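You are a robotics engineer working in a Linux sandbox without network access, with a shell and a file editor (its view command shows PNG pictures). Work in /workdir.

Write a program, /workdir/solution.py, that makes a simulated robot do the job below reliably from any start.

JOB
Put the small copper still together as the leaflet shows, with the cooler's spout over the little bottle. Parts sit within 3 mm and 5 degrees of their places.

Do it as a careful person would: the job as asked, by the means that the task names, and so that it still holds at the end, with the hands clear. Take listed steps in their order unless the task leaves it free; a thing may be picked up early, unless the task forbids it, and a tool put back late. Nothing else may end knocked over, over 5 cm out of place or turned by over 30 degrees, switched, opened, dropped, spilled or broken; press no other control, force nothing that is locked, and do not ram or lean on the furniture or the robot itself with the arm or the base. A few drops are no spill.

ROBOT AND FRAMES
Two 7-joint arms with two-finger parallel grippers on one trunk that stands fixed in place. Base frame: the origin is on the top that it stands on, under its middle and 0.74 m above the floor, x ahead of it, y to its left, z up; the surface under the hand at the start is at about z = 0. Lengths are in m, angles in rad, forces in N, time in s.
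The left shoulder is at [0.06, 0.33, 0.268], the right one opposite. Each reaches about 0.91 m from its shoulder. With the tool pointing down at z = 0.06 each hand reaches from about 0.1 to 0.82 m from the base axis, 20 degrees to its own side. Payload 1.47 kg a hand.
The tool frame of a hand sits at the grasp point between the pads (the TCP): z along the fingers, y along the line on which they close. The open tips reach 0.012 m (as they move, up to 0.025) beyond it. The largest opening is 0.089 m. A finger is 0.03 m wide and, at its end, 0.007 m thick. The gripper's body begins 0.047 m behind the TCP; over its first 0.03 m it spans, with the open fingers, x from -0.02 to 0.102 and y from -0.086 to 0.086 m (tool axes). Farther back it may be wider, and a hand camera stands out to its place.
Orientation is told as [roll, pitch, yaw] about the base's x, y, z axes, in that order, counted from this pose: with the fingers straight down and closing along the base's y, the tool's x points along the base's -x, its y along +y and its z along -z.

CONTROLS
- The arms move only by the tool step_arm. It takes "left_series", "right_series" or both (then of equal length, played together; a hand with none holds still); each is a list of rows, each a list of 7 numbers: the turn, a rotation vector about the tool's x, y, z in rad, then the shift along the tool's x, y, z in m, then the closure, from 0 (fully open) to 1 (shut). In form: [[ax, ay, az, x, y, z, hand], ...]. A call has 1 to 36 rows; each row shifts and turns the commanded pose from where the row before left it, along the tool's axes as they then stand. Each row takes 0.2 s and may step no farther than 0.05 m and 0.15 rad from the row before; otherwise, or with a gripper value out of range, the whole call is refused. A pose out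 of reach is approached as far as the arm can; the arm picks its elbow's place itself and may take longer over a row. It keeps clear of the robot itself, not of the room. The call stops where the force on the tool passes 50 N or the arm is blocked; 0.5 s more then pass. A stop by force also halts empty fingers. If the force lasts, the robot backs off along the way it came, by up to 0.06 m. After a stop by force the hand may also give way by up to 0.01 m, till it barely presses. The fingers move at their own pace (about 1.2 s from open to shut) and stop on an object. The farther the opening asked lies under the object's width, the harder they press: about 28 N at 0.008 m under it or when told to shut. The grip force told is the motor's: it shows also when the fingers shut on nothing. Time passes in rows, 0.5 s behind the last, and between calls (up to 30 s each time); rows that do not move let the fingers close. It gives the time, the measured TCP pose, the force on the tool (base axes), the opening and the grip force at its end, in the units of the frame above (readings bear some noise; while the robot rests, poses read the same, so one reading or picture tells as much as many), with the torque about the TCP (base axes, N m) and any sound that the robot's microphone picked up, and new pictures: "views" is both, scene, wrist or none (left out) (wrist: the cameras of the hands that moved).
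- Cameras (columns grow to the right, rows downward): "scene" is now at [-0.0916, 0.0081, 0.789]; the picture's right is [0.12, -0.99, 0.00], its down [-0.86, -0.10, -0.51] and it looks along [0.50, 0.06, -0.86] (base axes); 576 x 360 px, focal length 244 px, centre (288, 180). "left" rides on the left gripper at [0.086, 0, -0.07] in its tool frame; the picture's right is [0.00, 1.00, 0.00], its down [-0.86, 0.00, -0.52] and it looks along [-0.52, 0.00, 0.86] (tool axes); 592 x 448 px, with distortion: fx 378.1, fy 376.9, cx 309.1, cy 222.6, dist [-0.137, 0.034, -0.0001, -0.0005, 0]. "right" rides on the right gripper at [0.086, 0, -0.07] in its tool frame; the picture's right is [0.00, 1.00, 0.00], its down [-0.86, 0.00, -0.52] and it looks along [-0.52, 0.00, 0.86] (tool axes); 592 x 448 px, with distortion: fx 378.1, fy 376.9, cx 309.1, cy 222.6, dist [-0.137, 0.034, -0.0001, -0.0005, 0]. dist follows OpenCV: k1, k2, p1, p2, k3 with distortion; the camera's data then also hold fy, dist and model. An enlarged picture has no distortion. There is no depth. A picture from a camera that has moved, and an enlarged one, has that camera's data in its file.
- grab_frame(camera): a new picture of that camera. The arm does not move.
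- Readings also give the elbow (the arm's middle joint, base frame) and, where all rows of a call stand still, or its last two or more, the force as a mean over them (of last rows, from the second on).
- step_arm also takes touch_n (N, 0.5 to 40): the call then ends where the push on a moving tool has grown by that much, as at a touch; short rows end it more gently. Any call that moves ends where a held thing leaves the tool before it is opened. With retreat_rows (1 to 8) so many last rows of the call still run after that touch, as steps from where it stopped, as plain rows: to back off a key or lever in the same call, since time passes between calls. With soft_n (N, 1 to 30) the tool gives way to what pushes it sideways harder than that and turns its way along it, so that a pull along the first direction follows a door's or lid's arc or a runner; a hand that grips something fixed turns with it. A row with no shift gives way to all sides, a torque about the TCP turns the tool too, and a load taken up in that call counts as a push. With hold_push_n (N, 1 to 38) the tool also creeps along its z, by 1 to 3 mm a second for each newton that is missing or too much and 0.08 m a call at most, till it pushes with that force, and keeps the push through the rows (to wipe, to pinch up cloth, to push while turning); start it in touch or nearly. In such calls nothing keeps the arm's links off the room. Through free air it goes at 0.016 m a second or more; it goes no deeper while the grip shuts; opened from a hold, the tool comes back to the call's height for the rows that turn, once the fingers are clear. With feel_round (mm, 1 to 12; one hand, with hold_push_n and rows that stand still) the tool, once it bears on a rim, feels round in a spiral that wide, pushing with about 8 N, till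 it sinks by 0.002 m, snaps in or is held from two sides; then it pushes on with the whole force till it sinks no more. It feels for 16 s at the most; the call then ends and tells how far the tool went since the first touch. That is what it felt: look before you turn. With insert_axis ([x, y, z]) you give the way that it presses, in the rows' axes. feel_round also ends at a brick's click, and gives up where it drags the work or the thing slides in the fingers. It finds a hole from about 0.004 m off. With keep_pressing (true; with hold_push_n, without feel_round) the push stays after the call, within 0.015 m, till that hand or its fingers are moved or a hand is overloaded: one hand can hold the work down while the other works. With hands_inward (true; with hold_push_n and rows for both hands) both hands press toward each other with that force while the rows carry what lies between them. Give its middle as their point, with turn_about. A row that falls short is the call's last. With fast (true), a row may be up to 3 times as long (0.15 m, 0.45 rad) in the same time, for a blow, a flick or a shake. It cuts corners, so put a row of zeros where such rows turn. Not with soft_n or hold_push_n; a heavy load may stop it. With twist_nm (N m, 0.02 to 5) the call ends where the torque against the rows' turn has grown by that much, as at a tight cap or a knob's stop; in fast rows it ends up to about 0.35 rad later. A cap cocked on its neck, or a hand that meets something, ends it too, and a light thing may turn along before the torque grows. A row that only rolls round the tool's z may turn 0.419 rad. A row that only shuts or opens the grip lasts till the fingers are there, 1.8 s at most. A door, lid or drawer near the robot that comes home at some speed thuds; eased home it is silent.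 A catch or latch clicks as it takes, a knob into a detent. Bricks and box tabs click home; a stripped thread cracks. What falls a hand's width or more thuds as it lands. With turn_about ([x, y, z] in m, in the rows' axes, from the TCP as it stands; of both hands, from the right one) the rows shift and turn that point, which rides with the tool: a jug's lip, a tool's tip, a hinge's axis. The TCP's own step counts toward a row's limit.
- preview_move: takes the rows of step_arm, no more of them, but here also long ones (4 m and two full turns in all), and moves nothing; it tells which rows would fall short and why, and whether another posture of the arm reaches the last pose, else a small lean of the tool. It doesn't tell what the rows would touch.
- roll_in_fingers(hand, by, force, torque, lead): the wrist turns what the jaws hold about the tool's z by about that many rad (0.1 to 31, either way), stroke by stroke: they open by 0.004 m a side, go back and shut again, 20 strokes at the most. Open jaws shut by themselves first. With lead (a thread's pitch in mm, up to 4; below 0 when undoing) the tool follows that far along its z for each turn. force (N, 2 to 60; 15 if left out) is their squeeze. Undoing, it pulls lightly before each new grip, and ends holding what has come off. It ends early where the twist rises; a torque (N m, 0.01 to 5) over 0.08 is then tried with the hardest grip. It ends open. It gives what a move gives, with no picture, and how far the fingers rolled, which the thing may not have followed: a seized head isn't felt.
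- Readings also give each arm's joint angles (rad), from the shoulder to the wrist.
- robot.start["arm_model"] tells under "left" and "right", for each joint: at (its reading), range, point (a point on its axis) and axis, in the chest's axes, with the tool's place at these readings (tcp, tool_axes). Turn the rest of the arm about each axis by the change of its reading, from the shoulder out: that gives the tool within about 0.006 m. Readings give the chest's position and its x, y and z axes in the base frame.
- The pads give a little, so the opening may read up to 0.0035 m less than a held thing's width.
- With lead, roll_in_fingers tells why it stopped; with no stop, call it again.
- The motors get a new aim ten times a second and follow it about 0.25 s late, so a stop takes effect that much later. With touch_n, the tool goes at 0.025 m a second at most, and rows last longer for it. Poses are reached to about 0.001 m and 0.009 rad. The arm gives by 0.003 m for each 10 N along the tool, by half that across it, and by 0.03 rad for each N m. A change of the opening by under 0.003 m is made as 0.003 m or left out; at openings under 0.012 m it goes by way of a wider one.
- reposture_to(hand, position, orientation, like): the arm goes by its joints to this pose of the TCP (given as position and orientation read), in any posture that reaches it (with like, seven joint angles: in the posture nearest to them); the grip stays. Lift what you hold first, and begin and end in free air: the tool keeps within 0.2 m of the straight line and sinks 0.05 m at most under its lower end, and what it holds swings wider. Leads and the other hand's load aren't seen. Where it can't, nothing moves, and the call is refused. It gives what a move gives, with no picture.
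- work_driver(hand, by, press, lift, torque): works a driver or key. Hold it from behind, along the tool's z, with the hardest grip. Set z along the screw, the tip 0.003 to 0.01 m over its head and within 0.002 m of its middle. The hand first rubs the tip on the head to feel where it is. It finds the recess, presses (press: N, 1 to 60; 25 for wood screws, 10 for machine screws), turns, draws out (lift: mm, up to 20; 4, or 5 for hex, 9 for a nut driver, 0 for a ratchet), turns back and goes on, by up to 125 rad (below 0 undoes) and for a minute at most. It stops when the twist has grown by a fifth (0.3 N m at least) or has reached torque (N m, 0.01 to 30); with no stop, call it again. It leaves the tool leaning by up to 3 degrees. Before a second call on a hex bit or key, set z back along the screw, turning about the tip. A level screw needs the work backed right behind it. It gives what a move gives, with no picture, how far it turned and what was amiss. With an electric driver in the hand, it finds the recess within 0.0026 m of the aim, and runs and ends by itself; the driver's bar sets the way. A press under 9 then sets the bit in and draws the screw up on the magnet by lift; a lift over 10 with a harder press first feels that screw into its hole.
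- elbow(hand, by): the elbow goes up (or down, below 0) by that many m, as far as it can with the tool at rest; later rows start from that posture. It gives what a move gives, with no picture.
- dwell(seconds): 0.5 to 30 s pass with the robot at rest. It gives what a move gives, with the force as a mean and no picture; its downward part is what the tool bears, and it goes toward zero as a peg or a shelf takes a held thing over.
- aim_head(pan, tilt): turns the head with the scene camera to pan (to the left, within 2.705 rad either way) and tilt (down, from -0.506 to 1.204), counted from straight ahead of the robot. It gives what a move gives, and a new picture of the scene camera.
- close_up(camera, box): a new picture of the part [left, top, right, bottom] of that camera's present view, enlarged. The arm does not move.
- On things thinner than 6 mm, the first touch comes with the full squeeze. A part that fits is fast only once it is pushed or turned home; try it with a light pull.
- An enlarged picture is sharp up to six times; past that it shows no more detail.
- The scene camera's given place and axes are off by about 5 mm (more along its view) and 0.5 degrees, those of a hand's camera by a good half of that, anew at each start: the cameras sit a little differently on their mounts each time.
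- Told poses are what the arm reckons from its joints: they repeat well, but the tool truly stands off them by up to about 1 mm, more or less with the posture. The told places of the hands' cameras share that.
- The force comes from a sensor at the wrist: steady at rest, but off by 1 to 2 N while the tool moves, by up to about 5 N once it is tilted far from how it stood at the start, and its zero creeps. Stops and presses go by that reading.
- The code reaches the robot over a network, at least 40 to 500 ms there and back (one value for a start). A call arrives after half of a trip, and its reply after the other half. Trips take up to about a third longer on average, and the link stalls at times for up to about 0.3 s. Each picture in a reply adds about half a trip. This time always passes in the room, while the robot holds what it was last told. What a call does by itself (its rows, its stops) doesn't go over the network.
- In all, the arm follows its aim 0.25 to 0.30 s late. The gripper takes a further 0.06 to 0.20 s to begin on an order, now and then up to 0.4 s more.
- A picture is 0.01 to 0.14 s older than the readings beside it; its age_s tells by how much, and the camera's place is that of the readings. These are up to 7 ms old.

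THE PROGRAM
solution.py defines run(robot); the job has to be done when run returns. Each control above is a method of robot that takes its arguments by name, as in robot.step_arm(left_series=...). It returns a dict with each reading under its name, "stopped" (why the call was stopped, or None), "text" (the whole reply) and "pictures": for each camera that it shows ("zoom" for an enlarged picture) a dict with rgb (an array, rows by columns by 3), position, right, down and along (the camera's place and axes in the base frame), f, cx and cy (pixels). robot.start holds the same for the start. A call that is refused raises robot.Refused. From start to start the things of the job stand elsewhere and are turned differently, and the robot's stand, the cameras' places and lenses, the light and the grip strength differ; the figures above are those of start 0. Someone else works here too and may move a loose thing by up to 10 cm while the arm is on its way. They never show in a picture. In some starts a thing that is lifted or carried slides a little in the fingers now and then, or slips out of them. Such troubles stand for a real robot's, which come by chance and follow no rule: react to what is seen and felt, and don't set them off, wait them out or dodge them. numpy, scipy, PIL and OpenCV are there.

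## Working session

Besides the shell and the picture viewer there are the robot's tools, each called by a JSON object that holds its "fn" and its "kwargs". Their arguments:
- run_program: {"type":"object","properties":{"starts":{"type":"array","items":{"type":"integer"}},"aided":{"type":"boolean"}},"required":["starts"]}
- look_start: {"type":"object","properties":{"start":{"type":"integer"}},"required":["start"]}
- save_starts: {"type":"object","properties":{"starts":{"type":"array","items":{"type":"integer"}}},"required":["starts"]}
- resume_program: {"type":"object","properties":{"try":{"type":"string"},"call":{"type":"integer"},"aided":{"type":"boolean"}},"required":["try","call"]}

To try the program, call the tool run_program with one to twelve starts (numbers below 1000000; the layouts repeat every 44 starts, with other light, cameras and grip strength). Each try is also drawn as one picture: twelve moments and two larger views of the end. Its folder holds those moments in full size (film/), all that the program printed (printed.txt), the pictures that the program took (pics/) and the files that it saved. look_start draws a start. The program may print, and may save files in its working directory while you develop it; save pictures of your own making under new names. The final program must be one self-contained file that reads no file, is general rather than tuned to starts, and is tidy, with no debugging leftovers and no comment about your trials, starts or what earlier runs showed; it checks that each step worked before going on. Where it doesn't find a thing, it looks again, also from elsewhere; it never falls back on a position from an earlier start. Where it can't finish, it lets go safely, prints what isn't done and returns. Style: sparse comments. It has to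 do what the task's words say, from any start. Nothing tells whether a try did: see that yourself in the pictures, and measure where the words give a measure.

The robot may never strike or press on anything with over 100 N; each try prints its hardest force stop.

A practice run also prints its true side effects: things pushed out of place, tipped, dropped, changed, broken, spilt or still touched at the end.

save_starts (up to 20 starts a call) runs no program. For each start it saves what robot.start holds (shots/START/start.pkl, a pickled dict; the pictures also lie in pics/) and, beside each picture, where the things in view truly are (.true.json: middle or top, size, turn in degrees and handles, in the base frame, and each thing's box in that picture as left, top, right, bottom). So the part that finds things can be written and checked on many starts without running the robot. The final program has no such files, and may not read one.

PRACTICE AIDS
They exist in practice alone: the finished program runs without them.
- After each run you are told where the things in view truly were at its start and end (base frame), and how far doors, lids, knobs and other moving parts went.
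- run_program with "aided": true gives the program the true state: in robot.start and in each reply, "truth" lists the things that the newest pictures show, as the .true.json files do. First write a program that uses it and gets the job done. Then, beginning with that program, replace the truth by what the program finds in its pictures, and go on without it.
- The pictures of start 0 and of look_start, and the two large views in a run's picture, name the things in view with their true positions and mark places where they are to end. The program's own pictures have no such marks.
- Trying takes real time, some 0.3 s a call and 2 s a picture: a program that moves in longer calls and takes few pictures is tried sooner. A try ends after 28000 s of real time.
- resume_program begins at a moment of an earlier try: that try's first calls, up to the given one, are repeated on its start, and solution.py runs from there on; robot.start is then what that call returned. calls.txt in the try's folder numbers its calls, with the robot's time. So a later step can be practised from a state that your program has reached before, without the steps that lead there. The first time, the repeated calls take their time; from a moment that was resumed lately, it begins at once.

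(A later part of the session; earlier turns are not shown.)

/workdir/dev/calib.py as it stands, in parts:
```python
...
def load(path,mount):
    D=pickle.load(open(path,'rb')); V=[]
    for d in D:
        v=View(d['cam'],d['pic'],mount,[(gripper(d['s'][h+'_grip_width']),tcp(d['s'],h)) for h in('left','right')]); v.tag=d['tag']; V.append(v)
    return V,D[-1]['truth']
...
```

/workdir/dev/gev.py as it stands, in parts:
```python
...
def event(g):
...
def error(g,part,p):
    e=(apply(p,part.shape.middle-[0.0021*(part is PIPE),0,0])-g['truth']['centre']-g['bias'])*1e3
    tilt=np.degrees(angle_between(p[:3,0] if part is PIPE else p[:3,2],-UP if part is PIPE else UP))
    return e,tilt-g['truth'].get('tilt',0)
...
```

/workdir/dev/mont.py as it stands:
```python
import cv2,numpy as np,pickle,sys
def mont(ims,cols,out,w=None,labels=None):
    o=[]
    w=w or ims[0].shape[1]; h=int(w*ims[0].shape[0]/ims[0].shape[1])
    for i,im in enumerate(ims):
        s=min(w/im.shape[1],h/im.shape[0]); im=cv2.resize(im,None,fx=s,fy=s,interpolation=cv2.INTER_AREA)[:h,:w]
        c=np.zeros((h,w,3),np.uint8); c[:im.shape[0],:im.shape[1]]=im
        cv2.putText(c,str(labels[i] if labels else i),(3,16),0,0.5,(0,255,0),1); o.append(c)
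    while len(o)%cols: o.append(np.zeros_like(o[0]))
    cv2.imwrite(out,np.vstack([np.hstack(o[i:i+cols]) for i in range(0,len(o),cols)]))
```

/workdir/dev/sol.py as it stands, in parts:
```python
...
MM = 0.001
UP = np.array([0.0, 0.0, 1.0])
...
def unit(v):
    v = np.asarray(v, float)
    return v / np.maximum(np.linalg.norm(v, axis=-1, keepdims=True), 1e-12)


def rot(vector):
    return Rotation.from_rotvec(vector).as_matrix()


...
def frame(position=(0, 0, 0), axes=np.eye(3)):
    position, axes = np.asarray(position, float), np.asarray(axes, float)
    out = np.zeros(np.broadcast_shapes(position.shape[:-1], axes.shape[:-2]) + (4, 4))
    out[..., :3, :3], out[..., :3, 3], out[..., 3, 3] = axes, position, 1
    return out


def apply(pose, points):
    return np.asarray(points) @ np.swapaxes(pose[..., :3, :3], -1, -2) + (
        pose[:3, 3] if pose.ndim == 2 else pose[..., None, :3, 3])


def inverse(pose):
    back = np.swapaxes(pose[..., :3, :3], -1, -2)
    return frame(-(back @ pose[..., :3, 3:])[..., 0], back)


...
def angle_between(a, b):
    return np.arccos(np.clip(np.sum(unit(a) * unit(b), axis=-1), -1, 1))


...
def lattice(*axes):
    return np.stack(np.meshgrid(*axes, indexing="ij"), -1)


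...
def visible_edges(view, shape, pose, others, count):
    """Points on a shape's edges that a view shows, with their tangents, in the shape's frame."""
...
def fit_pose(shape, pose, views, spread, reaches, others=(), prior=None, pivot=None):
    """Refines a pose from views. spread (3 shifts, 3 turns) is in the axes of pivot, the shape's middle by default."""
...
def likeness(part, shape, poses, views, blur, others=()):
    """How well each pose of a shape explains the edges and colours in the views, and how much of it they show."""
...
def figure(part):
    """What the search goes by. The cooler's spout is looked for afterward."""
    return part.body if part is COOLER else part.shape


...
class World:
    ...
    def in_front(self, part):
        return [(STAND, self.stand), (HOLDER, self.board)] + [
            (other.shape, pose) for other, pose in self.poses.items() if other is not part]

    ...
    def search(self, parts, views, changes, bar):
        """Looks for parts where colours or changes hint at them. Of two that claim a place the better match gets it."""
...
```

View /tmp/a.png

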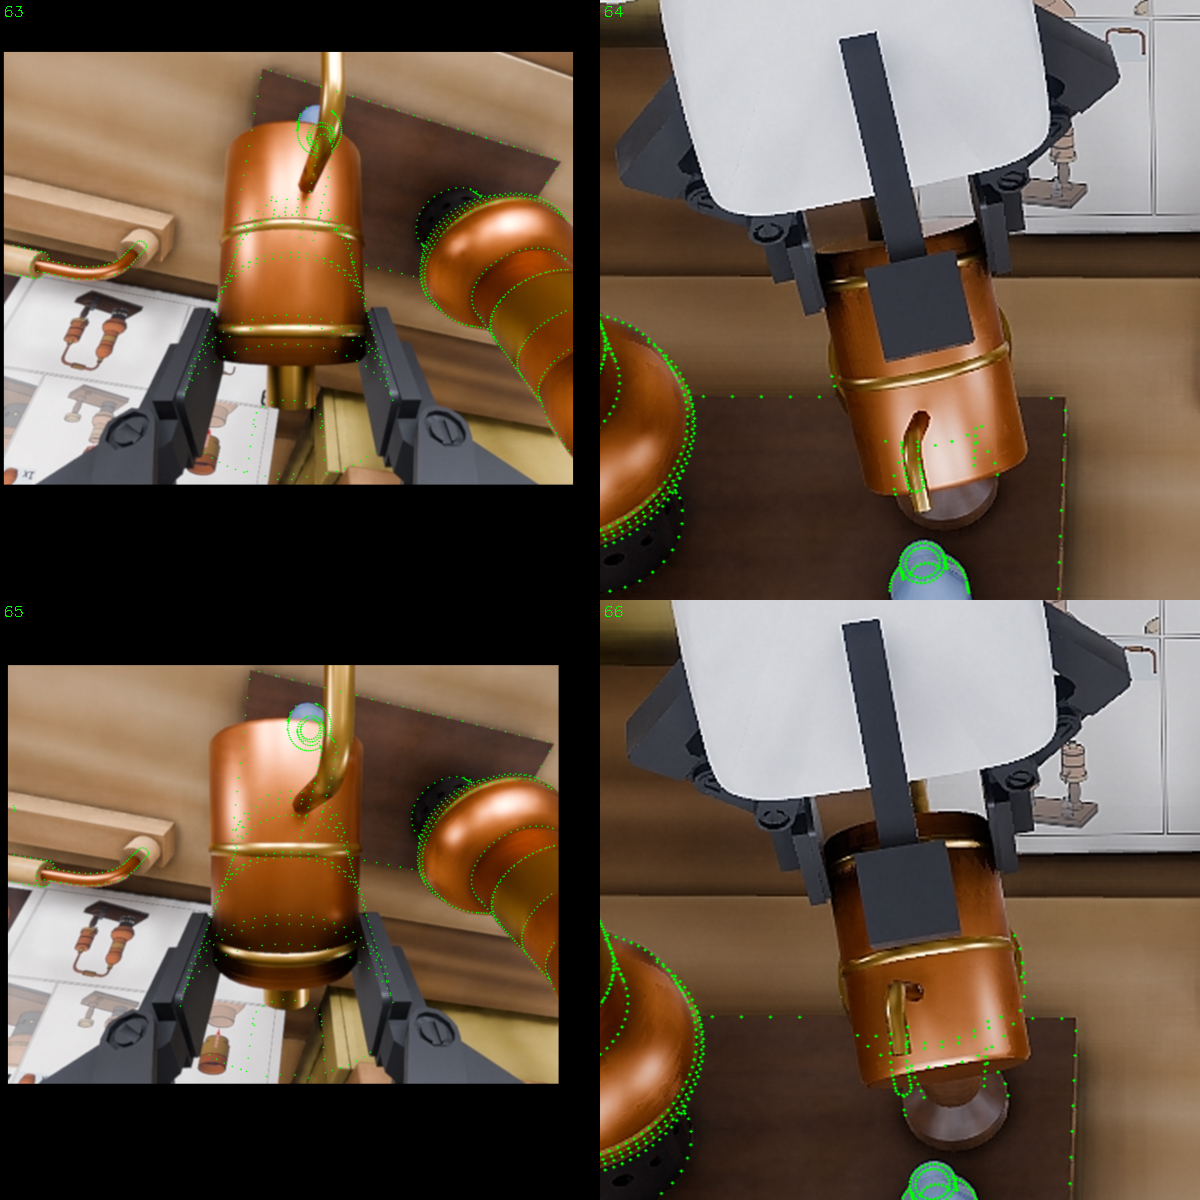

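```bash
cd /workdir; cat > dev/grips.py <<'E'
import re,glob,sys,numpy as np
for f in sorted(x for p in sys.argv[1].split(',') for x in glob.glob('runs/%s/log.txt'%p)):
    L=open(f).read().split('\n')
    for i,l in enumerate(L):
        m=re.search(r'PLAN (\w+) \d+s (\w) w(\d+) c(\S+) pick \((\S+) (\S+) (\S+)\) lean (\d+) to \S+ cam (\S+) place \((\S+) (\S+) (\S+)\) lean (\d+)',l)
        if not m or m.group(1)!=sys.argv[2]: continue
        j=next((k for k in range(i+1,len(L)) if 'PUT' in L[k] or 'PLAN' in L[k]),len(L)-1); seg=L[i:j+1]
        g=[k for k,x in enumerate(seg) if re.search(r'grip \w 0 ->',x)]
        if not g: continue
        F=[re.search(r'F (\[.*?\]) (w\S+)',x).groups() for x in seg[g[0]+1:g[0]+4] if ' go ' in x][:2]
        ga=[re.search(r'sup (\S+) in tool (\[.*?\]) mm (\[.*?\]).*?(tilt \d+)',x) for x in seg if 'gauge' in x]
        print(f[5:-8].replace('_start',':'),'w'+m.group(3),'z',m.group(7),m.group(12),'lean',m.group(8),m.group(13),seg[g[0]].split('->')[1].split()[0],*[' '.join(' '.join(x).split()) for x in F],'|',' '.join(' '.join(ga[0].groups()).split()) if ga and ga[0] else '',*seg[-1].split()[4:5])
E
python3 dev/grips.py '02*' cooler
```

```text
020:1 w54 z 73 183 lean 0 0 54.7 [ 0.2 -0.4 -1.5] w54.7 [ 0.1 -0.4 -1.6] w54.7 | 0.50 [ 0.4 -0.7 0.4] [-0. -0.5 -0.3] tilt 0 True
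020:10 w54 z 73 183 lean 0 0 54.3 [ 0.3 -0.1 -1.6] w54.3 [ 0.1 -0.1 -2. ] w54.3 | 0.59 [0.7 0.5 1.9] [-0.5 0.3 -0.3] tilt 0 True
020:12 w54 z 73 183 lean 0 0 54.7 [-0.1 -0.1 -1.5] w54.7 [-0.1 0. -1.9] w54.7 | 0.73 [ 0.9 0.6 -0.6] [ 0. 0.2 -0.4] tilt 0 True
020:21 w54 z 73 183 lean 0 0 54.8 [-0.2 0.6 -2. ] w54.8 [-0.4 0.3 -1.4] w54.8 | 0.55 [-0.6 -0.1 2. ] [-0. 0.1 -0.2] tilt 0 True
020:24 w54 z 73 183 lean 0 0 54.3 [ 0.4 0.2 -2.1] w54.3 [-0.2 0.3 -1.8] w54.3 | 0.54 [ 0. -0.3 -1. ] [ 0.1 -0.9 0.8] tilt 0 True
020:3 w18 z 116 226 lean 0 0 17.2 [ 0.5 0.6 -2.6] w17.2 [ 0.5 0.5 -2.6] w17.2 | 0.62 [-0.6 -0.2 3. ] [-0.1 0.5 -2.1] tilt 0 True
020:39 w54 z 73 183 lean 0 0 54.9 [ 1.4 -0.2 -1.6] w54.9 [ 1.2 -0.5 -1.6] w54.9 | 0.52 [ 0.1 -0.7 -1. ] [ 0. -1.1 -0.8] tilt 0 True
020:6 w54 z 73 183 lean 0 0 54.2 [ 0.3 0.1 -2. ] w54.2 [ 0.2 0. -2. ] w54.2 | 0.58 [ 1.1 0.3 -0. ] [ 0.1 -0.7 -0.1] tilt 0 True
021:13 w54 z 73 183 lean 0 0 54.3 [-0.8 -0.1 0.1] w54.3 [-0.5 -0.4 0.9] w17.7 |  False
021:13 w18 z 116 226 lean 0 0 17.1 [-0.4 0. -1.9] w16.8 |  False
021:13 w54 z 61 56 lean 43 75 54.9 [-0.1 -2. -2.3] w54.0 [ 0.7 -0.5 -1.7] w54.0 | 0.37 [ 2.8 -0. 14.9] [-0.4 17.8 0.3] tilt 113 True
021:13 w54 z 52 177 lean 33 60 54.9 [ 0.3 -1.2 -1.3] w54.9 [ 1.1 -1.5 -1.2] w54.9 | 0.57 [ 2.2 -0.5 0.2] [-0.5 0.3 0.4] tilt 1 True
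021:14 w54 z 71 181 lean 15 15 54.7 [ 0.2 0.2 -1.6] w54.7 [ 0. 0. -1.6] w54.7 | 0.65 [ 0.9 -0.4 0.3] [ 0.1 0. -0.5] tilt 0 True
021:17 w54 z 71 181 lean 15 15 54.5 [ 0.3 -0.4 -1.4] w54.5 [ 0.1 -0.4 -1.8] w54.5 | 0.61 [ 0.8 0.2 -0.9] [-0.3 0.2 0.1] tilt 0 True
021:20 w54 z 71 181 lean 15 15 54.7 [ 0.6 0.7 -1.8] w54.7 [ 0.2 0.6 -2.1] w54.7 | 0.60 [ 0.2 -0.2 -1.1] [ 0.3 0.2 -0.8] tilt 0 True
021:22 w54 z 73 183 lean 0 0 54.2 [ 0.5 0.2 -1.1] w54.2 [ 0.6 0. -1.3] w54.2 | 0.61 [-1. -0.5 -0. ] [ 0.1 -0.6 -0.6] tilt 0 True
021:7 w54 z 73 183 lean 0 0 54.4 [ 1.6 0.3 -2. ] w54.4 [ 1.2 0.2 -2.2] w54.4 | 0.66 [-0.1 -1. -0.6] [-0.1 -0.2 0.7] tilt 1 True
021:9 w54 z 71 181 lean 15 15 54.9 [ 0.5 -0.5 -2.1] w54.9 [ 0.2 0. -1.7] w54.9 | 0.62 [ 0.5 -0.3 -0.9] [ 0.2 -0.1 -1. ] tilt 0 True
022:13 w54 z 73 183 lean 0 0 54.3 [ 1.1 -0.2 -1.9] w54.3 [ 0.8 0. -1.7] w54.3 | 0.58 [ 0.7 0.1 -1.2] [-0.4 -0.5 0.6] tilt 0 True
022:23 w54 z 71 181 lean 15 15 54.9 [-0.7 -0.2 -1. ] w54.9 [-0.7 -0.5 -0.9] w54.9 | 0.60 [ 0.4 -0.4 -0.4] [ 0. 0.2 -1. ] tilt 0 True
022:26 w54 z 73 183 lean 0 0 54.4 [ 0.8 0. -1.1] w54.4 [ 0.7 0. -1.1] w54.4 | 0.44 [-0.1 0.9 1.9] [-0. -0.1 -0.1] tilt 0 True
022:27 w54 z 71 181 lean 15 15 54.9 [ 0.5 -0.1 -2.2] w54.9 [ 0.6 -0.2 -2.4] w54.9 | 0.58 [ 0.8 0.5 -1.4] [ 0. -0. 0.5] tilt 0 True
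022:28 w54 z 73 183 lean 0 0 54.9 [ 0.6 -0.3 -1.9] w54.9 [ 0. -0.5 -2. ] w54.9 | 0.59 [-0.5 -0.3 0.7] [0.1 0. 0. ] tilt 0 True
022:29 w54 z 73 183 lean 0 0 54.2 [-0.3 0.3 -2. ] w54.2 [ 0.1 0.3 -2.2] w54.2 | 0.62 [-0.3 -1.2 1.7] [ 0.1 -0.2 -1.4] tilt 0 True
022:30 w54 z 73 183 lean 0 0 54.7 [ 1.4 -0.3 -2.5] w54.7 [ 0.8 -0.3 -2.3] w54.7 | 0.49 [-0.1 -0.4 1.5] [ 0. -0.3 -0.3] tilt 0 True
022:31 w54 z 73 183 lean 0 0 54.4 [-0.1 0. -2.1] w54.0 [-0.4 -0.2 -2.4] w54.0 | 0.63 [-0.3 0.6 1.8] [-0.1 0. -2.8] tilt 0 True
023:27 w54 z 71 181 lean 15 15 54.9 [ 0.6 -0.3 -2.7] w54.9 [ 0.7 0.1 -2.4] w54.9 | 0.57 [ 0.9 0.2 -0.8] [ 0.5 0. -0.2] tilt 0 True
023:32 w54 z 73 183 lean 0 0 54.5 [ 0.4 -0.5 -1.8] w54.5 [ 0.2 -0.5 -1.7] w54.5 | 0.45 [ 0.4 0.2 -1. ] [-0.3 -0.5 0.3] tilt 0 True
023:33 w54 z 73 183 lean 0 0 54.3 [ 0.2 -1.7 1.5] w54.3 [-2. -2.3 1.5] w54.0 | 0.50 [ 7.9 0.3 -1.1] [-0.1 -0.9 -3.5] tilt 48 False
023:33 w54 z 51 167 lean 32 60 54.8 [-0.2 -0.5 -1.6] w54.8 [ 0.2 -0.1 -1.8] w54.8 | 0.48 [ 0.8 -1.2 0.5] [ 0.1 1.3 -0.4] tilt 1 True
023:36 w54 z 73 183 lean 0 0 54.8 [ 0.8 0.2 -0.5] w55.5 [-0.2 0.5 -0.4] w54.0 | 0.21 [ 9.2 -0.1 -1.7] [ 0.4 0.2 -7.9] tilt 49 False
023:36 w54 z 47 68 lean 4 90 54.4 [ 0.6 0.3 -2. ] w54.4 [ 0.3 0.4 -1.9] w54.4 | 0.50 [-0.2 -0.3 1. ] [-14.1 -0.9 0.1] tilt 1 True
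023:36 w54 z 71 181 lean 15 15 54.4 [ 1.1 0.6 -1.7] w54.4 [ 0.6 0.5 -1.8] w54.4 | 0.58 [-0. -0.9 -1.2] [ 0.5 0.1 -1. ] tilt 1 True
023:37 w54 z 73 183 lean 0 0 54.5 [-0.2 -0.5 -2. ] w54.5 [-0.2 -0.4 -2. ] w54.5 | 0.51 [ 1.1 -0. -1.9] [ 0. -0.4 -0.6] tilt 0 True
023:44 w54 z 73 183 lean 0 0 54.3 [ 0.4 0.4 -1.3] w54.3 [-0.2 0.3 -2.2] w54.3 | 0.57 [-0.3 -0.5 0.8] [ 0. -0. -0.4] tilt 0 True
```

```bash
cd /workdir; export OMP_NUM_THREADS=1 OPENBLAS_NUM_THREADS=1; cat dev/build.sh; cat dev/calib.py | head -40; time python3 dev/gset.py '02*'; sort -rn /tmp/gB.txt | grep -v 018_ | head -30 | cut -c1-150
```

```text
#!/bin/bash
# build.sh: dev/sol.py only; build.sh trace: also solution.py with instrumentation; build.sh final: plain solution.py
cd /workdir; cat src/*.py > dev/sol.py
[ "$1" = trace ] && cat dev/sol.py dev/tracing.py > solution.py
[ "$1" = final ] && cp dev/sol.py solution.py
true
import sys,pickle,time,copy; sys.path.insert(0,'dev')
from sol import *
import sol
from mont import mont
def tcp(s,h): return frame(s[h+'_position'],Rotation.from_euler('xyz',s[h+'_orientation']).as_matrix()@DOWNWARD)
def load(path,mount):
    D=pickle.load(open(path,'rb')); V=[]
    for d in D:
        v=View(d['cam'],d['pic'],mount,[(gripper(d['s'][h+'_grip_width']),tcp(d['s'],h)) for h in('left','right')]); v.tag=d['tag']; V.append(v)
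    return V,D[-1]['truth']
def draw(v,items,others=(),scale=1):
    im=v.rgb[:,:,::-1].copy()
    if scale!=1: im=cv2.resize(im,None,fx=scale,fy=scale,interpolation=cv2.INTER_CUBIC)
    for sh,pose in items:
        p,_=visible_edges(v,sh,pose,[o for o in list(items)+list(others) if o[0] is not sh],300)
        for u in (v.project(apply(pose,p))+0.5)*scale-0.5: cv2.circle(im,tuple(int(x) for x in u*16),int(12*min(scale,1.5)),(0,255,0),-1,cv2.LINE_AA,4)
    return im
def calib(V,S0,shapes):
    cams=['left','right','scene']
    def sights(x):
        m={c:nudge(x[4+6*i:]) for i,c in enumerate(cams)}
        P=S0@frame(x[:3],rot(UP*x[3])); out=[]
        for v in V:
            w=copy.copy(v); w.mount=m
            for sh in shapes: out.append((w,sh,P,[(o,P) for o in (sol.STAND,sol.HOLDER) if o is not sh]))
        return out
    sp=np.array([2*MM,2*MM,.3*MM,.005]+([2*MM]*3+[.004]*3)*2+[4*MM]*3+[.007]*3)
    pr=np.array([.05,.05,.3*MM,.1]+([3*MM]*3+[.006]*3)*2+[6*MM]*3+[.01]*3)
    x,s=align(sights,sp,[.012,.006,.003,.0015,.001],pr)
    for i,c in enumerate(cams): V[0].mount[c]=nudge(x[4+6*i:])
    return S0@frame(x[:3],rot(UP*x[3])),x,s
if __name__=='__main__':
    np.set_printoptions(precision=2,suppress=True,linewidth=150)
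    for st in (0,19,34):
        mount={c:np.eye(4) for c in('left','right','scene')}
        V,T=load(f'runs/009_start{st}/data.pkl',mount)
        S0=frame(np.array(T['still stand']['centre'])*[1,1,0])
        t=time.time(); P,x,s=calib(V,S0,[STAND,BOARD]); print(st,time.time()-t,s,x[:4]*1e3,'\n',x[4:].reshape(3,6)*1e3)
    mont([draw(V[i],[(STAND,P),(BOARD,P),(HOLDER,P)]) for i in (1,5,7,10,13,16)],3,'/tmp/a.png',592)
293
35.0 95.3 197 021_start13 93 cooler sup 0.32 [196, 337] err [23.6 25.9  1.5] before 34.8 -112.7
27.8  2.6 260 022_start13 18 drum sup 0.24 [90, 117] err [-1.9  1.9 27.6] before 28.7 2.9
27.4  0.6 259 022_start13 16 drum sup 0.25 [87, 239] err [ 4.4  0.8 27. ] before 29.9 -2.7
15.7 45.4 379 023_start36 69 cooler sup 0.15 [289, 0] err [-6.4 -3.2 13.9] before 20.0 -46.8
14.1 47.1 362 023_start33 63 cooler sup 0.32 [284, 22] err [ 6.8  0.6 12.3] before 19.1 -47.4
13.7 48.7 378 023_start36 67 cooler sup 0.21 [282, 64] err [ 6.3  1.3 12.1] before 18.7 -48.8
10.5  6.4 371 023_start35 40 bottle sup 0.37 [94, 52] err [-8.7  0.5 -5.9] before 0.6 0.3
 7.9 63.1 363 023_start33 65 cooler sup 0.15 [291, 25] err [3.4 2.3 6.7] before 8.4 -64.9
 7.8  3.7 131 020_start10 34 head sup 0.51 [136, 78] err [ 4.5  1.1 -6.2] before 1.3 0.3
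 4.1  0.1 380 023_start36 83 cooler sup 0.50 [264, 289] err [4.  0.3 0.7] before 1.6 -1.0
 3.6  0.2 123 020_start1 49 bottle sup 0.58 [128, 122] err [ 0.3 -1.1  3.4] before 1.0 1.8
 3.1  0.8 154 020_start24 10 burner sup 0.57 [159, 152] err [ 0.1 -2.   2.3] before 3.0 0.4
 3.0  1.1 180 020_start39 53 cooler sup 0.53 [248, 38] err [-2.3 -0.4  1.8] before 1.8 0.1
 3.0  0.6 177 020_start39 35 column sup 0.52 [246, 351] err [-2.2 -0.3  2. ] before 1.8 -1.0
 2.8  0.8 314 022_start29 22 boiler sup 0.53 [280, 251] err [-0.   0.2  2.8] before 1.4 -0.7
 2.7  5.3 155 020_start24 16 burner sup 0.47 [179, 142] err [-0.5 -0.7  2.5] before 0.9 0.1
 2.5  0.5 170 020_start3 56 cooler sup 0.62 [323, 193] err [ 1.3 -0.3 -2.1] before 1.8 0.1
 2.5  0.3 211 021_start17 28 column sup 0.51 [307, 181] err [-0.7 -1.9  1.4] before 2.2 0.3
 2.5  0.1 179 020_start39 47 bottle sup 0.65 [115, 0] err [-2.1  0.   1.2] before 1.0 0.2
 2.4  0.3 298 022_start27 88 bottle sup 0.69 [123, 0] err [-2.2 -1.  -0.2] before 0.9 0.2
 2.3  0.1 213 021_start17 63 bottle sup 0.50 [99, 0] err [-2.  -1.2 -0.2] before 2.1 -0.8
 2.2  0.4 130 020_start10 28 column sup 0.52 [327, 173] err [ 1.9 -0.2  1. ] before 1.5 0.1
 2.2  0.3 133 020_start10 46 bottle sup 0.61 [147, 149] err [-0.6  1.7  1.3] before 2.2 -0.7
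 2.2  0.0 142 020_start12 52 bottle sup 0.62 [114, 0] err [-1.7 -0.5  1.4] before 1.5 -0.6
 2.1  0.8 302 022_start27 124 bottle sup 0.68 [120, 0] err [-1.7 -1.2  0.1] before 2.6 0.1
 2.1  0.8 300 022_start27 106 bottle sup 0.68 [121, 0] err [-1.4 -1.5  0.3] before 2.1 0.2
 2.1  0.8 135 020_start10 58 cooler sup 0.60 [244, 171] err [ 1.2  0.3 -1.6] before 1.5 0.3
 2.1  0.3 156 020_start24 22 burner sup 0.74 [150, 121] err [-0.3 -0.5  2.1] before 2.3 -0.7
 2.1  0.2 210 021_start17 22 boiler sup 0.56 [275, 274] err [-1.9 -0.9  0.1] before 2.2 -0.6
 2.1  0.2 178 020_start39 41 head sup 0.66 [133, 111] err [-1.9  0.1  0.8] before 2.2 0.3
real	1m34.983s
user	1m33.354s
sys	0m1.088s
```

```bash
cd /workdir; export OMP_NUM_THREADS=1 OPENBLAS_NUM_THREADS=1; bash dev/build.sh; cat > dev/gexp.py <<'E'
import sys; sys.path.insert(0,'dev')
from gev import *
def cands(w,part,tool,grasp,views,blur=8):
    pose,others=tool@inverse(grasp),w.in_front(part)
    axis,pads=pose[:3,2],apply(grasp,0.012*UP)
    across=unit(np.cross(axis,np.cross(tool[:3,1],axis)))
    pivot=frame(pose[:3,3]+pads[2]*axis,np.column_stack([np.cross(across,axis),across,axis]))
    grid=lattice(np.arange(-15,16,3)*MM,np.arange(-1.5,1.51,.1),np.arange(-36,37,3)*MM)
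    flat=grid.reshape(-1,3)
    pivots=pivot@frame(axes=rot(flat*[0,1,0]))@frame(flat*[1,0,1])
    within=inverse(pivot)@pose
    t=time.time(); sc=likeness(part,figure(part),pivots@within,views,blur)[0].reshape(grid.shape[:3]); t=time.time()-t
    peaks=np.flatnonzero(sc==maximum_filter(sc,5)); peaks=peaks[np.argsort(-sc.flat[peaks])[:5]]
    out=[]
    for k in [None,*peaks]:
        pv=pivot if k is None else pivots[k]; slack=2*MM if k is None else 3*MM
        spread=np.array([slack,1*MM,slack,0.02,25*slack,0 if part.round else 25*slack])
        f,s=fit_pose(part.shape,pv@within,views,spread,[3*slack,1.5*slack,2*MM,1*MM],others,spread*(1 if k is None else 2),pv)
        n=[len(visible_edges(v,part.shape,f,others,300)[0]) for v in views]
        L=[np.ravel(likeness(part,figure(part),f[None],[v],4,others)) for v in views]
        out.append(dict(pose=f,sup=s,n=n,L=np.array(L),start=None if k is None else flat[k],sc=0 if k is None else sc.flat[k],
             move=(np.linalg.norm(apply(f,part.body.middle)-apply(pose,part.body.middle)),angle_between(f[:3,2],pose[:3,2]))))
    return out,t
if __name__=='__main__':
    k,m=map(int,sys.argv[1].split('/')); res={}
    for i,g in list(enumerate(G))[k::m]:
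        w,part,tool,V=event(g); grasp=inverse(g['pose'])@tool
        out,t=cands(w,part,tool,grasp,V)
        for c in out: c['err']=error(g,part,c['pose'])
        res[i]=dict(run=g['run'],n=g['n'],part=g['part'],c=out,t=t,before=error(g,part,g['pose']))
    pickle.dump(res,open('/tmp/gexp%d.pkl'%k,'wb'))
E
time (python3 dev/gexp.py 0/2 & python3 dev/gexp.py 1/2; wait)
cat > dev/gshow.py <<'E'
import pickle,numpy as np,sys
np.set_printoptions(precision=2,suppress=True,linewidth=170)
R={}
for k in (0,1): R.update(pickle.load(open('/tmp/gexp%d.pkl'%k,'rb')))
def E(c): return np.linalg.norm(c['err'][0])+abs(c['err'][1])*.3
def show(i):
    r=R[i]; print(i,r['run'],r['n'],r['part'],'before %.1f %.1f'%(np.linalg.norm(r['before'][0]),r['before'][1]))
    for c in r['c']: print('   E %5.1f'%E(c),'sup',c['sup'],c['n'],'L',c['L'].ravel(),'sc %.2f'%c['sc'],'move %.1f %.0f'%(c['move'][0]*1e3,np.degrees(c['move'][1])))
if __name__=='__main__':
    print(np.mean([r['t'] for r in R.values()]))
    for i,r in sorted(R.items()):
        if E(r['c'][0])>4.5: show(i)
E
python3 dev/gshow.py
```

```text
0.4183764091530758
80 021_start13 93 cooler before 34.8 -112.7
   E  66.5 sup [0.1  0.05] [304, 338] L [0.33 0.78 0.31 0.7 ] sc 0.00 move 2.1 2
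   E  47.9 sup [0.26 0.17] [348, 274] L [0.54 0.81 0.63 0.73] sc 0.70 move 13.2 68
   E  40.7 sup [0.28 0.14] [220, 297] L [0.57 0.8  0.45 0.78] sc 0.64 move 32.5 97
   E  50.1 sup [0.34 0.09] [265, 331] L [0.51 0.86 0.37 0.8 ] sc 0.56 move 34.3 52
   E  61.7 sup [0.11 0.06] [164, 307] L [0.52 0.75 0.25 0.65] sc 0.55 move 27.6 26
   E  50.8 sup [0.11 0.14] [322, 254] L [0.35 0.7  0.38 0.66] sc 0.52 move 4.6 77
82 021_start13 114 pipe before 13.6 -7.8
   E  15.3 sup [0.27 0.19] [114, 121] L [0.43 0.69 0.26 0.69] sc 0.00 move 1.9 1
   E   1.3 sup [0.51 0.44] [115, 122] L [0.63 0.78 0.75 0.72] sc 0.85 move 13.9 8
   E  11.7 sup [0.16 0.15] [131, 111] L [0.41 0.79 0.2  0.61] sc 0.49 move 34.1 31
   E  16.3 sup [0.22 0.11] [119, 108] L [0.48 0.82 0.19 0.6 ] sc 0.49 move 32.8 24
   E  56.4 sup [0.18 0.15] [77, 78] L [0.39 0.43 0.19 0.37] sc 0.47 move 33.1 88
   E  84.8 sup [0.16 0.21] [104, 134] L [0.27 0.64 0.27 0.69] sc 0.46 move 14.0 89
117 021_start22 89 pipe before 9.6 -6.7
   E   6.5 sup [0.39 0.43] [119, 151] L [0.56 0.83 0.75 0.85] sc 0.00 move 2.9 5
   E   1.1 sup [0.52 0.6 ] [119, 151] L [0.65 0.84 0.87 0.86] sc 0.85 move 7.9 4
   E  23.7 sup [0.38 0.14] [96, 144] L [0.55 0.83 0.31 0.83] sc 0.67 move 32.3 31
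   E  16.4 sup [0.36 0.16] [100, 136] L [0.48 0.83 0.25 0.77] sc 0.61 move 30.1 13
   E  18.2 sup [0.26 0.1 ] [102, 131] L [0.49 0.81 0.27 0.7 ] sc 0.60 move 29.8 24
   E  21.6 sup [0.36 0.12] [100, 133] L [0.5  0.83 0.15 0.77] sc 0.58 move 39.3 48
142 022_start13 16 drum before 29.9 -2.7
   E  27.6 sup [0.25 0.12] [87, 239] L [0.48 0.6  0.38 0.73] sc 0.00 move 4.3 2
   E   1.1 sup [0.62 0.42] [234, 243] L [0.85 0.62 0.8  0.81] sc 0.94 move 29.1 4
   E  39.9 sup [0.18 0.22] [265, 249] L [0.44 0.72 0.61 0.89] sc 0.71 move 22.3 82
   E  35.9 sup [0.15 0.13] [237, 198] L [0.31 0.78 0.55 0.88] sc 0.66 move 21.8 72
   E  43.3 sup [0.13 0.09] [286, 150] L [0.52 0.62 0.51 0.71] sc 0.65 move 13.1 64
   E  41.3 sup [0.16 0.17] [247, 200] L [0.4  0.77 0.65 0.9 ] sc 0.65 move 22.8 86
143 022_start13 18 drum before 28.7 2.9
   E  28.6 sup [0.24 0.02] [90, 117] L [0.54 0.51 0.04 0.27] sc 0.00 move 1.2 0
   E   3.3 sup [0.78 0.02] [162, 111] L [1.03 0.7  0.06 0.27] sc 0.81 move 30.9 2
   E  11.0 sup [0.22 0.03] [267, 102] L [0.77 0.78 0.12 0.35] sc 0.71 move 39.4 31
   E  23.9 sup [0.27 0.02] [93, 129] L [0.63 0.59 0.03 0.31] sc 0.54 move 12.1 3
   E  48.6 sup [0.18 0.  ] [120, 101] L [0.24 0.66 0.   0.15] sc 0.46 move 34.1 19
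   E  42.1 sup [0.23 0.  ] [223, 115] L [ 0.39  0.52 -0.    0.35] sc 0.45 move 14.2 51
245 023_start33 63 cooler before 19.1 -47.4
   E  29.9 sup [0.1  0.28] [268, 20] L [0.33 0.56 0.   0.  ] sc 0.00 move 3.5 1
   E   1.1 sup [0.41 0.53] [241, 64] L [0.63 0.89 0.37 0.26] sc 0.73 move 30.8 47
   E   1.1 sup [0.41 0.53] [241, 64] L [0.63 0.89 0.37 0.26] sc 0.69 move 30.8 47
   E  33.9 sup [0.21 0.  ] [209, 0] L [0.41 0.77 0.   0.  ] sc 0.50 move 11.3 47
   E  45.0 sup [0.13 0.06] [254, 7] L [0.38 0.34 0.   0.  ] sc 0.46 move 34.1 19
   E  36.7 sup [0.14 0.28] [277, 21] L [0.32 0.43 0.   0.01] sc 0.46 move 20.1 9
246 023_start33 65 cooler before 8.4 -64.9
   E  26.8 sup [0.15 0.13] [291, 25] L [ 0.22  0.6  -0.04  0.01] sc 0.00 move 4.2 2
   E   0.7 sup [0.36 0.49] [230, 63] L [0.67 0.86 0.42 0.28] sc 0.76 move 25.0 64
   E   9.1 sup [0.2  0.41] [226, 38] L [0.33 0.82 0.33 0.2 ] sc 0.58 move 19.1 70
   E  41.9 sup [0.24 0.  ] [198, 0] L [0.31 0.67 0.   0.01] sc 0.48 move 20.4 70
   E  38.1 sup [0.23 0.  ] [173, 0] L [0.33 0.6  0.   0.01] sc 0.48 move 16.3 60
   E  50.1 sup [0.18 0.  ] [141, 0] L [0.22 0.83 0.   0.  ] sc 0.46 move 30.9 45
261 023_start36 67 cooler before 18.7 -48.8
   E  30.1 sup [0.08 0.13] [266, 54] L [0.07 0.61 0.01 0.09] sc 0.00 move 3.0 1
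   E   1.2 sup [0.43 0.44] [238, 102] L [0.56 0.88 0.37 0.32] sc 0.74 move 31.0 50
   E  33.1 sup [0.23 0.18] [210, 20] L [0.35 0.77 0.01 0.06] sc 0.47 move 9.2 47
   E  36.3 sup [0.15 0.21] [152, 44] L [0.26 0.32 0.11 0.06] sc 0.45 move 31.2 40
   E  71.6 sup [0.23 0.  ] [181, 3] L [0.21 0.52 0.01 0.01] sc 0.42 move 32.2 85
   E  45.5 sup [0.14 0.21] [368, 161] L [0.24 0.97 0.31 0.31] sc 0.42 move 44.9 1
262 023_start36 69 cooler before 20.0 -46.8
   E  34.6 sup [0.07 0.  ] [251, 0] L [0.35 0.48 0.   0.  ] sc 0.00 move 1.3 1
   E   1.7 sup [0.39 0.  ] [239, 0] L [0.81 0.86 0.   0.  ] sc 0.91 move 31.7 46
   E   4.9 sup [0.37 0.  ] [270, 0] L [0.89 0.78 0.   0.  ] sc 0.91 move 29.9 43
   E  40.0 sup [0.15 0.  ] [235, 0] L [0.43 0.66 0.   0.  ] sc 0.64 move 17.9 57
   E  19.7 sup [0.17 0.  ] [232, 0] L [0.51 0.7  0.   0.  ] sc 0.56 move 12.1 46
   E  17.3 sup [0.13 0.  ] [314, 0] L [0.38 0.63 0.   0.  ] sc 0.54 move 16.0 17
real	3m5.493s
user	6m0.059s
sys	0m6.746s
```

```bash
cd /workdir; cat > dev/gsel.py <<'E'
from gshow import *
def feats(c):
    n=np.array(c['n'],float); sup=(c['sup']*(n+5)).sum()/(n.sum()+40)
    L=c['L']; like=(L[:,0]*(L[:,1]+.25)).sum()/(L[:,1].sum()+.25)
    return sup,like
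for a,b,top in ((0,.05,6),(.5,.05,6),(.5,.1,3),(1,.1,3),(1,.1,2)):
    es=[];bad=[];ms=[]
    for i,r in R.items():
        m=[feats(c)[0]+a*feats(c)[1]-b*(k>0) for k,c in enumerate(r['c'][:top])]; k=np.argmax(m); c=r['c'][k]; es.append(E(c)); ms.append((feats(c)[0],feats(c)[1],i,E(c)))
        if E(c)>3.8: bad.append((i,k,round(E(c),1)))
    print(a,b,top,'median %.2f'%np.median(es),bad)
print(np.array(sorted(ms)[:14]))
print(np.array(sorted(ms,key=lambda x:x[1])[:8]))
for i in (254,14): show(i)
E
cd dev; python3 gsel.py
```

```text
0 0.05 6 median 1.16 [(38, np.int64(0), np.float64(4.3)), (80, np.int64(1), np.float64(47.9)), (178, np.int64(1), np.float64(4.8)), (180, np.int64(1), np.float64(5.3)), (182, np.int64(1), np.float64(4.6)), (184, np.int64(1), np.float64(4.6)), (186, np.int64(1), np.float64(4.8)), (7, np.int64(4), np.float64(25.8))]
0.5 0.05 6 median 1.16 [(38, np.int64(0), np.float64(4.3)), (80, np.int64(1), np.float64(47.9)), (178, np.int64(1), np.float64(4.8)), (180, np.int64(1), np.float64(5.3)), (182, np.int64(1), np.float64(4.6)), (184, np.int64(1), np.float64(4.6)), (186, np.int64(1), np.float64(4.8)), (262, np.int64(2), np.float64(4.9))]
0.5 0.1 3 median 1.16 [(38, np.int64(0), np.float64(4.3)), (80, np.int64(1), np.float64(47.9)), (178, np.int64(1), np.float64(4.8)), (262, np.int64(2), np.float64(4.9))]
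1 0.1 3 median 1.16 [(38, np.int64(0), np.float64(4.3)), (80, np.int64(1), np.float64(47.9)), (178, np.int64(1), np.float64(4.8)), (180, np.int64(1), np.float64(5.3)), (182, np.int64(1), np.float64(4.6)), (184, np.int64(2), np.float64(4.3)), (186, np.int64(1), np.float64(4.8)), (262, np.int64(2), np.float64(4.9))]
1 0.1 2 median 1.16 [(38, np.int64(0), np.float64(4.3)), (80, np.int64(1), np.float64(47.9)), (178, np.int64(1), np.float64(4.8)), (180, np.int64(1), np.float64(5.3)), (182, np.int64(1), np.float64(4.6)), (184, np.int64(1), np.float64(4.6)), (186, np.int64(1), np.float64(4.8))]
[[  0.21   0.67  80.    47.93]
 [  0.28   0.53 254.     0.57]
 [  0.32   0.68  52.     1.62]
 [  0.33   0.7   88.     1.02]
 [  0.34   0.46 115.     0.66]
 [  0.34   0.81 262.     1.66]
 [  0.34   0.67 283.     1.7 ]
 [  0.35   0.6   34.     0.89]
 [  0.35   0.7  246.     0.66]
 [  0.35   0.67 200.     0.46]
 [  0.36   0.89  38.     4.29]
 [  0.37   0.78 229.     0.77]
 [  0.37   0.72  96.     2.37]
 [  0.37   0.77  16.     2.3 ]]
[[  0.34   0.46 115.     0.66]
 [  0.4    0.48  68.     1.13]
 [  0.28   0.53 254.     0.57]
 [  0.42   0.54 158.     1.08]
 [  0.42   0.55   8.     1.63]
 [  0.41   0.57 236.     0.91]
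 [  0.4    0.58 261.     1.18]
 [  0.46   0.6   63.     3.3 ]]
254 023_start35 40 bottle before 0.6 0.3
   E   0.6 sup [0.45 0.  ] [98, 26] L [0.69 0.35 0.   0.19] sc 0.00 move 0.5 0
   E  23.6 sup [0.24 0.28] [159, 55] L [0.63 0.53 0.23 0.38] sc 0.64 move 11.0 42
   E  31.7 sup [0.18 0.14] [159, 86] L [0.67 0.73 0.12 0.61] sc 0.59 move 23.1 28
   E  44.4 sup [0.32 0.3 ] [60, 81] L [0.74 0.4  0.23 0.65] sc 0.54 move 24.6 65
   E  49.4 sup [0.   0.16] [4, 118] L [0.37 0.24 0.13 0.46] sc 0.54 move 28.0 71
   E  39.5 sup [0.16 0.  ] [130, 0] L [0.46 0.29 0.   0.  ] sc 0.51 move 32.7 24
14 020_start10 34 head before 1.3 0.3
   E   1.3 sup [0.71 0.13] [130, 72] L [0.76 0.73 0.5  0.32] sc 0.00 move 0.6 0
   E   8.8 sup [0.49 0.51] [136, 78] L [0.75 0.69 0.65 0.35] sc 0.86 move 7.3 4
   E   9.2 sup [0.48 0.52] [135, 77] L [0.73 0.71 0.65 0.35] sc 0.82 move 7.7 4
   E   9.2 sup [0.48 0.52] [136, 77] L [0.74 0.71 0.66 0.35] sc 0.80 move 7.6 4
   E  34.1 sup [0.15 0.18] [119, 126] L [0.41 0.84 0.39 0.58] sc 0.57 move 19.6 52
   E  31.3 sup [0.17 0.25] [148, 90] L [0.42 0.79 0.26 0.46] sc 0.57 move 24.6 25
```

```bash
cd /workdir; python3 dev/drops.py '01[6-9]*,02*' | cut -c1-200; grep -n -A16 "PLAN bottle" runs/023_start45/log.txt | cut -c1-190 | head -70
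```

```text
016_start1 burner (356 25 75) lean 1 (360 25 70) lean 0 | at [360  26 105] -> (359.2 31.7 21.7) tilt 13.1 
016_start1 boiler (478 77 95) lean 0 (360 25 153) lean 0 | at [449  65 183] -> (475.5 77.6 12.0) tilt 0.0 
016_start25 column (457 359 53) lean 31 (364 139 188) lean 60 | at [456 360 258] -> GONE 
016_start38 bottle (175 -264 35) lean 28 (305 315 48) lean 28 | at ? -> (189.4 -263.1 14.6) tilt 91.4 STG
016_start38 bottle (171 -265 36) lean 29 (310 322 48) lean 29 | at ? -> (190.4 -264.6 27.3) tilt 110.1 STG
016_start38 bottle (176 -264 41) lean 25 (309 320 54) lean 25 | at ? -> (188.3 -258.3 27.4) tilt 109.9 STG
016_start8 column (332 387 58) lean 15 (314 128 188) lean 15 | at [331 388 128] -> (323.9 382.2 12.0) tilt 0.0 
017_start1 head (169 -213 41) lean 10 (423 264 52) lean 10 | at ? -> GONE STG
017_start15 burner (343 257 64) lean 0 (359 125 70) lean 0 | at [358 133 106] -> (348.3 207.1 12.0) tilt 0.0 
018_start1 pipe (439 -285 112) lean 0 (368 -40 303) lean 0 | at ? -> (480.1 -319.0 22.2) tilt 90.3 
018_start10 pipe (378 11 302) lean 26 (366 4 301) lean 33 | at ? -> (158.9 -60.7 11.5) tilt 90.9 
018_start15 drum (209 394 54) lean 17 (361 129 71) lean 30 | at [263 300 128] -> (208.2 374.3 0.0) tilt 0.0 
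020_start12 boiler (406 313 95) lean 0 (310 174 153) lean 0 | at [335 210 182] -> (373.5 270.9 12.0) tilt 0.0 
021_start13 column (475 418 57) lean 0 (358 175 187) lean 0 | at [477 417  88] -> (471.8 429.1 12.0) tilt 0.0 
021_start13 cooler (381 -198 73) lean 0 (376 45 183) lean 0 | at [ 382 -198  117] -> (383.5 -197.5 12.0) tilt 0.0 
021_start13 cooler (384 -197 116) lean 0 (376 45 226) lean 0 | at ? -> (367.1 7.1 67.4) tilt 115.2 
021_start14 drum (180 426 54) lean 27 (313 130 71) lean 30 | at [279 269 129] -> (274.7 337.5 12.0) tilt 0.0 
021_start14 column (348 378 57) lean 0 (310 125 187) lean 0 | at [340 316 173] -> (326.4 379.8 12.0) tilt 0.0 
021_start14 column (326 380 57) lean 0 (310 125 187) lean 0 | at ? -> (291.8 269.1 12.0) tilt 0.0 
021_start17 head (207 -204 95) lean 0 (310 26 265) lean 0 | at [ 207 -204  171] -> (208.8 -194.7 12.0) tilt 0.0 
021_start17 head (209 -195 52) lean 0 (310 26 223) lean 0 | at ? -> (210.7 -198.8 12.0) tilt 0.0 
021_start22 head (314 302 93) lean 15 (361 80 263) lean 15 | at ? -> (331.0 207.9 12.0) tilt 0.0 
021_start23 bottle (171 -186 73) lean 0 (268 -5 97) lean 0 | at [ 180 -185  103] -> (172.0 -201.4 15.0) tilt 90.7 
021_start7 column (456 397 57) lean 0 (360 174 187) lean 0 | at [400 269 203] -> (429.1 304.8 12.0) tilt 0.0 
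022_start13 drum (223 386 49) lean 30 (364 178 64) lean 45 | at ? -> (234.1 379.9 10.7) tilt 21.1 
022_start23 boiler (363 270 95) lean 0 (309 125 153) lean 0 | at [349 235 176] -> (369.1 270.3 12.0) tilt 0.0 
022_start28 head (165 55 39) lean 5 (416 382 53) lean 5 | at [165  55 203] -> (257.0 62.5 12.0) tilt 0.0 STG
022_start31 column (471 65 57) lean 0 (359 74 187) lean 0 | at [471  65  96] -> (469.7 60.3 12.0) tilt 0.0 
022_start31 bottle (521 391 33) lean 45 (303 -47 67) lean 45 | at [519 393 152] -> (521.4 414.4 15.6) tilt 93.9 
023_start33 column (461 475 49) lean 20 (312 220 184) lean 15 | at [465 473  84] -> (448.2 506.8 8.5) tilt 23.8 
023_start33 cooler (280 -151 73) lean 0 (327 95 183) lean 0 | at [ 290 -149  102] -> (256.7 -142.6 39.0) tilt 89.5 
023_start36 drum (200 297 57) lean 15 (310 70 69) lean 15 | at [309  70 132] -> (286.4 180.9 12.0) tilt 0.0 
023_start36 cooler (279 -259 73) lean 0 (327 -55 183) lean 0 | at ? -> (312.3 -244.6 38.4) tilt 89.9 
023_start45 bottle (519 344 31) lean 45 (307 -92 68) lean 45 | at [432 311  72] -> GONE 
179: 893 151 PLAN bottle 48s l w28 c7.5 pick (210 -292 34) lean 14 to 20 cam 178 place (519 364 34) lean 14 to 110 cam -92 STAGING bottle
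180- 895 152     grip l 36 ->36.5 F [0.  0.5 0.4]
181- 900 153     go l 31  (226 -286 107) lean 14 to 20 cam 178 off [ 2.8 -0.9  2.6] mm [-0.3  0.   0.3] deg F [0.  0.3 0.6] w36.5 
182- 901 154   refine #45 bottle sup 0.79 0.65 (230.4 -294.8 15.7) tilt 93.2 to 178 moved [-0.4 -0.5  1. ] mm [ 0.  -1.1 -1. ] deg  |err [ 0.4 -0.   0. ] tilt 90 yaw 88.0
183- 903 155     grip l 48 ->48.4 F [0.  0.3 0.5]
184- 904 156     go l 1  (222 -287 98) lean 13 to 21 cam 177 off [ 0.4  0.2 -0.5] mm [ 0.1  0.2 -0.1] deg F [0.1 0.4 0.5] w48.4 
185- 907 157     go l 2 {'touch_n': 5} (209 -292 35) lean 13 to 21 cam 177 off [-0.4 -0.4  0.8] mm [ 0.1 -0.4 -0.1] deg F [0.3 0.6 0.9] w48.4 
186- 909 158     grip l 0 ->27.5 F [0.1 0.1 0.5]
187- 911 159     go l 1  (208 -293 65) lean 12 to 21 cam 177 off [ 0.6 -0.6 -0.1] mm [0. 0. 0.] deg F [0.2 0.4 0.4] w27.5 
188- 920 160     go l 27  (519 364 64) lean 14 to 110 cam -92 off [-0.2  1.2 -3. ] mm [-0.2  0.3 -0.2] deg F [-0.3 -0.2  0.4] w28.1 
189- 925 162   gauge #46 bottle sup 0.63 in tool [-0.9  0.1  2.4] mm [ 0.   3.  -0.2] deg  |err [ 0.3 -0.2 -0. ] tilt 88 yaw 180.0
190- 928 163     go l 1 {'touch_n': 5} (519 363 66) lean 11 to 116 cam -92 off [-0.2 -0.1  0.1] mm [ 0.2 -0.1  0.4] deg F [-0.2  0.1  0.3] w28.1 
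191- 929 164     grip l 0 ->28.1 F [-0.2  0.1  0.5]
192- 938 165       STOP step_arm stopped in row 23 (left hand): TOUCH
193- 938 165     go l 44 {'touch_n': 4} (519 362 0) lean 11 to 117 cam -92 off [ 0.3  0.3 35.8] mm [0. 0. 0.] deg F [-0.2  0.1  1.5] w28.1 SHORT
194- 939 166     grip l 48 ->47.6 F [0.  0.3 1.3]
195- 942 167     go l 2 {'touch_n': 12} (512 375 109) lean 11 to 117 cam -92 off [ 0.8  0.8 -0.1] mm [0. 0. 0.] deg F [-0.2  0.   0.5] w47.6 
--
201: 959 172 PLAN bottle 5s l w28 c5.4 pick (519 344 31) lean 45 to -96 cam 95 place (307 -92 68) lean 45 to 135 cam 135
202- 960 173     grip l 36 ->35.7 F [0.  0.3 0.8]
203- 968 174     go l 32  (514 291 84) lean 45 to -96 cam 95 off [ 1.2  0.4 -0. ] mm [ 0.1 -0.   0.2] deg F [0.3 0.  1.3] w35.7 
204- 969 175   refine #51 bottle sup 0.72 0.56 (521.5 385.9 14.0) tilt 90.1 to -90 moved [ 0.2 -1.3  0.4] mm [ 0. -0.  0.] deg  |err [ 0.2 -0.1 -0. ] tilt 90 yaw 179.0
205- 971 176     grip l 36 ->35.7 F [ 0.4 -0.1  1.1]
206- 972 177     go l 1  (515 296 77) lean 45 to -96 cam 95 off [ 0.3 -0.4 -0.5] mm [-0.  -0.1  0.1] deg F [0.3 0.1 1.3] w35.7 
207- 976 178     go l 2 {'touch_n': 5} (519 342 31) lean 45 to -96 cam 95 off [-0.6 -0.2 -0. ] mm [-0.  -0.1 -0. ] deg F [ 0.1 -0.2  1.3] w35.7 
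208- 977 179     grip l 0 ->27.5 F [ 0.  -0.2  1.3]
209- 979 180     go l 1  (519 342 62) lean 45 to -96 cam 95 off [ 0.5  1.1 -0.3] mm [0. 0. 0.] deg F [0.3 0.4 0.7] w27.5 
210- 984 181       STOP step_arm stopped in row 8 (left hand): the held thing left the tool
211- 984 181     go l 46  (307 -92 98) lean 45 to 135 cam 135 off [124.7 402.6 -25.8] mm [ 85.   19.7 -78.9] deg F [0.  0.5 0.9] w0.0 SHORT
212- 984 181   TRAVEL FAILED left (307 -92 98) lean 45 to 135 cam 135 [-0.8  0.2  1.2  2.5 -1.   1.   2. ]
213- 986 182     grip l 0 ->0.0 F [0.2 0.2 1. ]
214- 988 183     grip l 0 ->0.0 F [0.2 0.2 1. ]
215- 990 184       NOTE heard: crash
216- 990 184     grip l 48 ->48.1 F [0.2 0.2 1. ]
217- 994 185     go l 2 {'touch_n': 12} (420 267 132) lean 36 to -106 cam 42 off [-0.9 -0.3  0.3] mm [ 0. -0.  0.] deg F [0.3 0.  0.8] w48.1 
```

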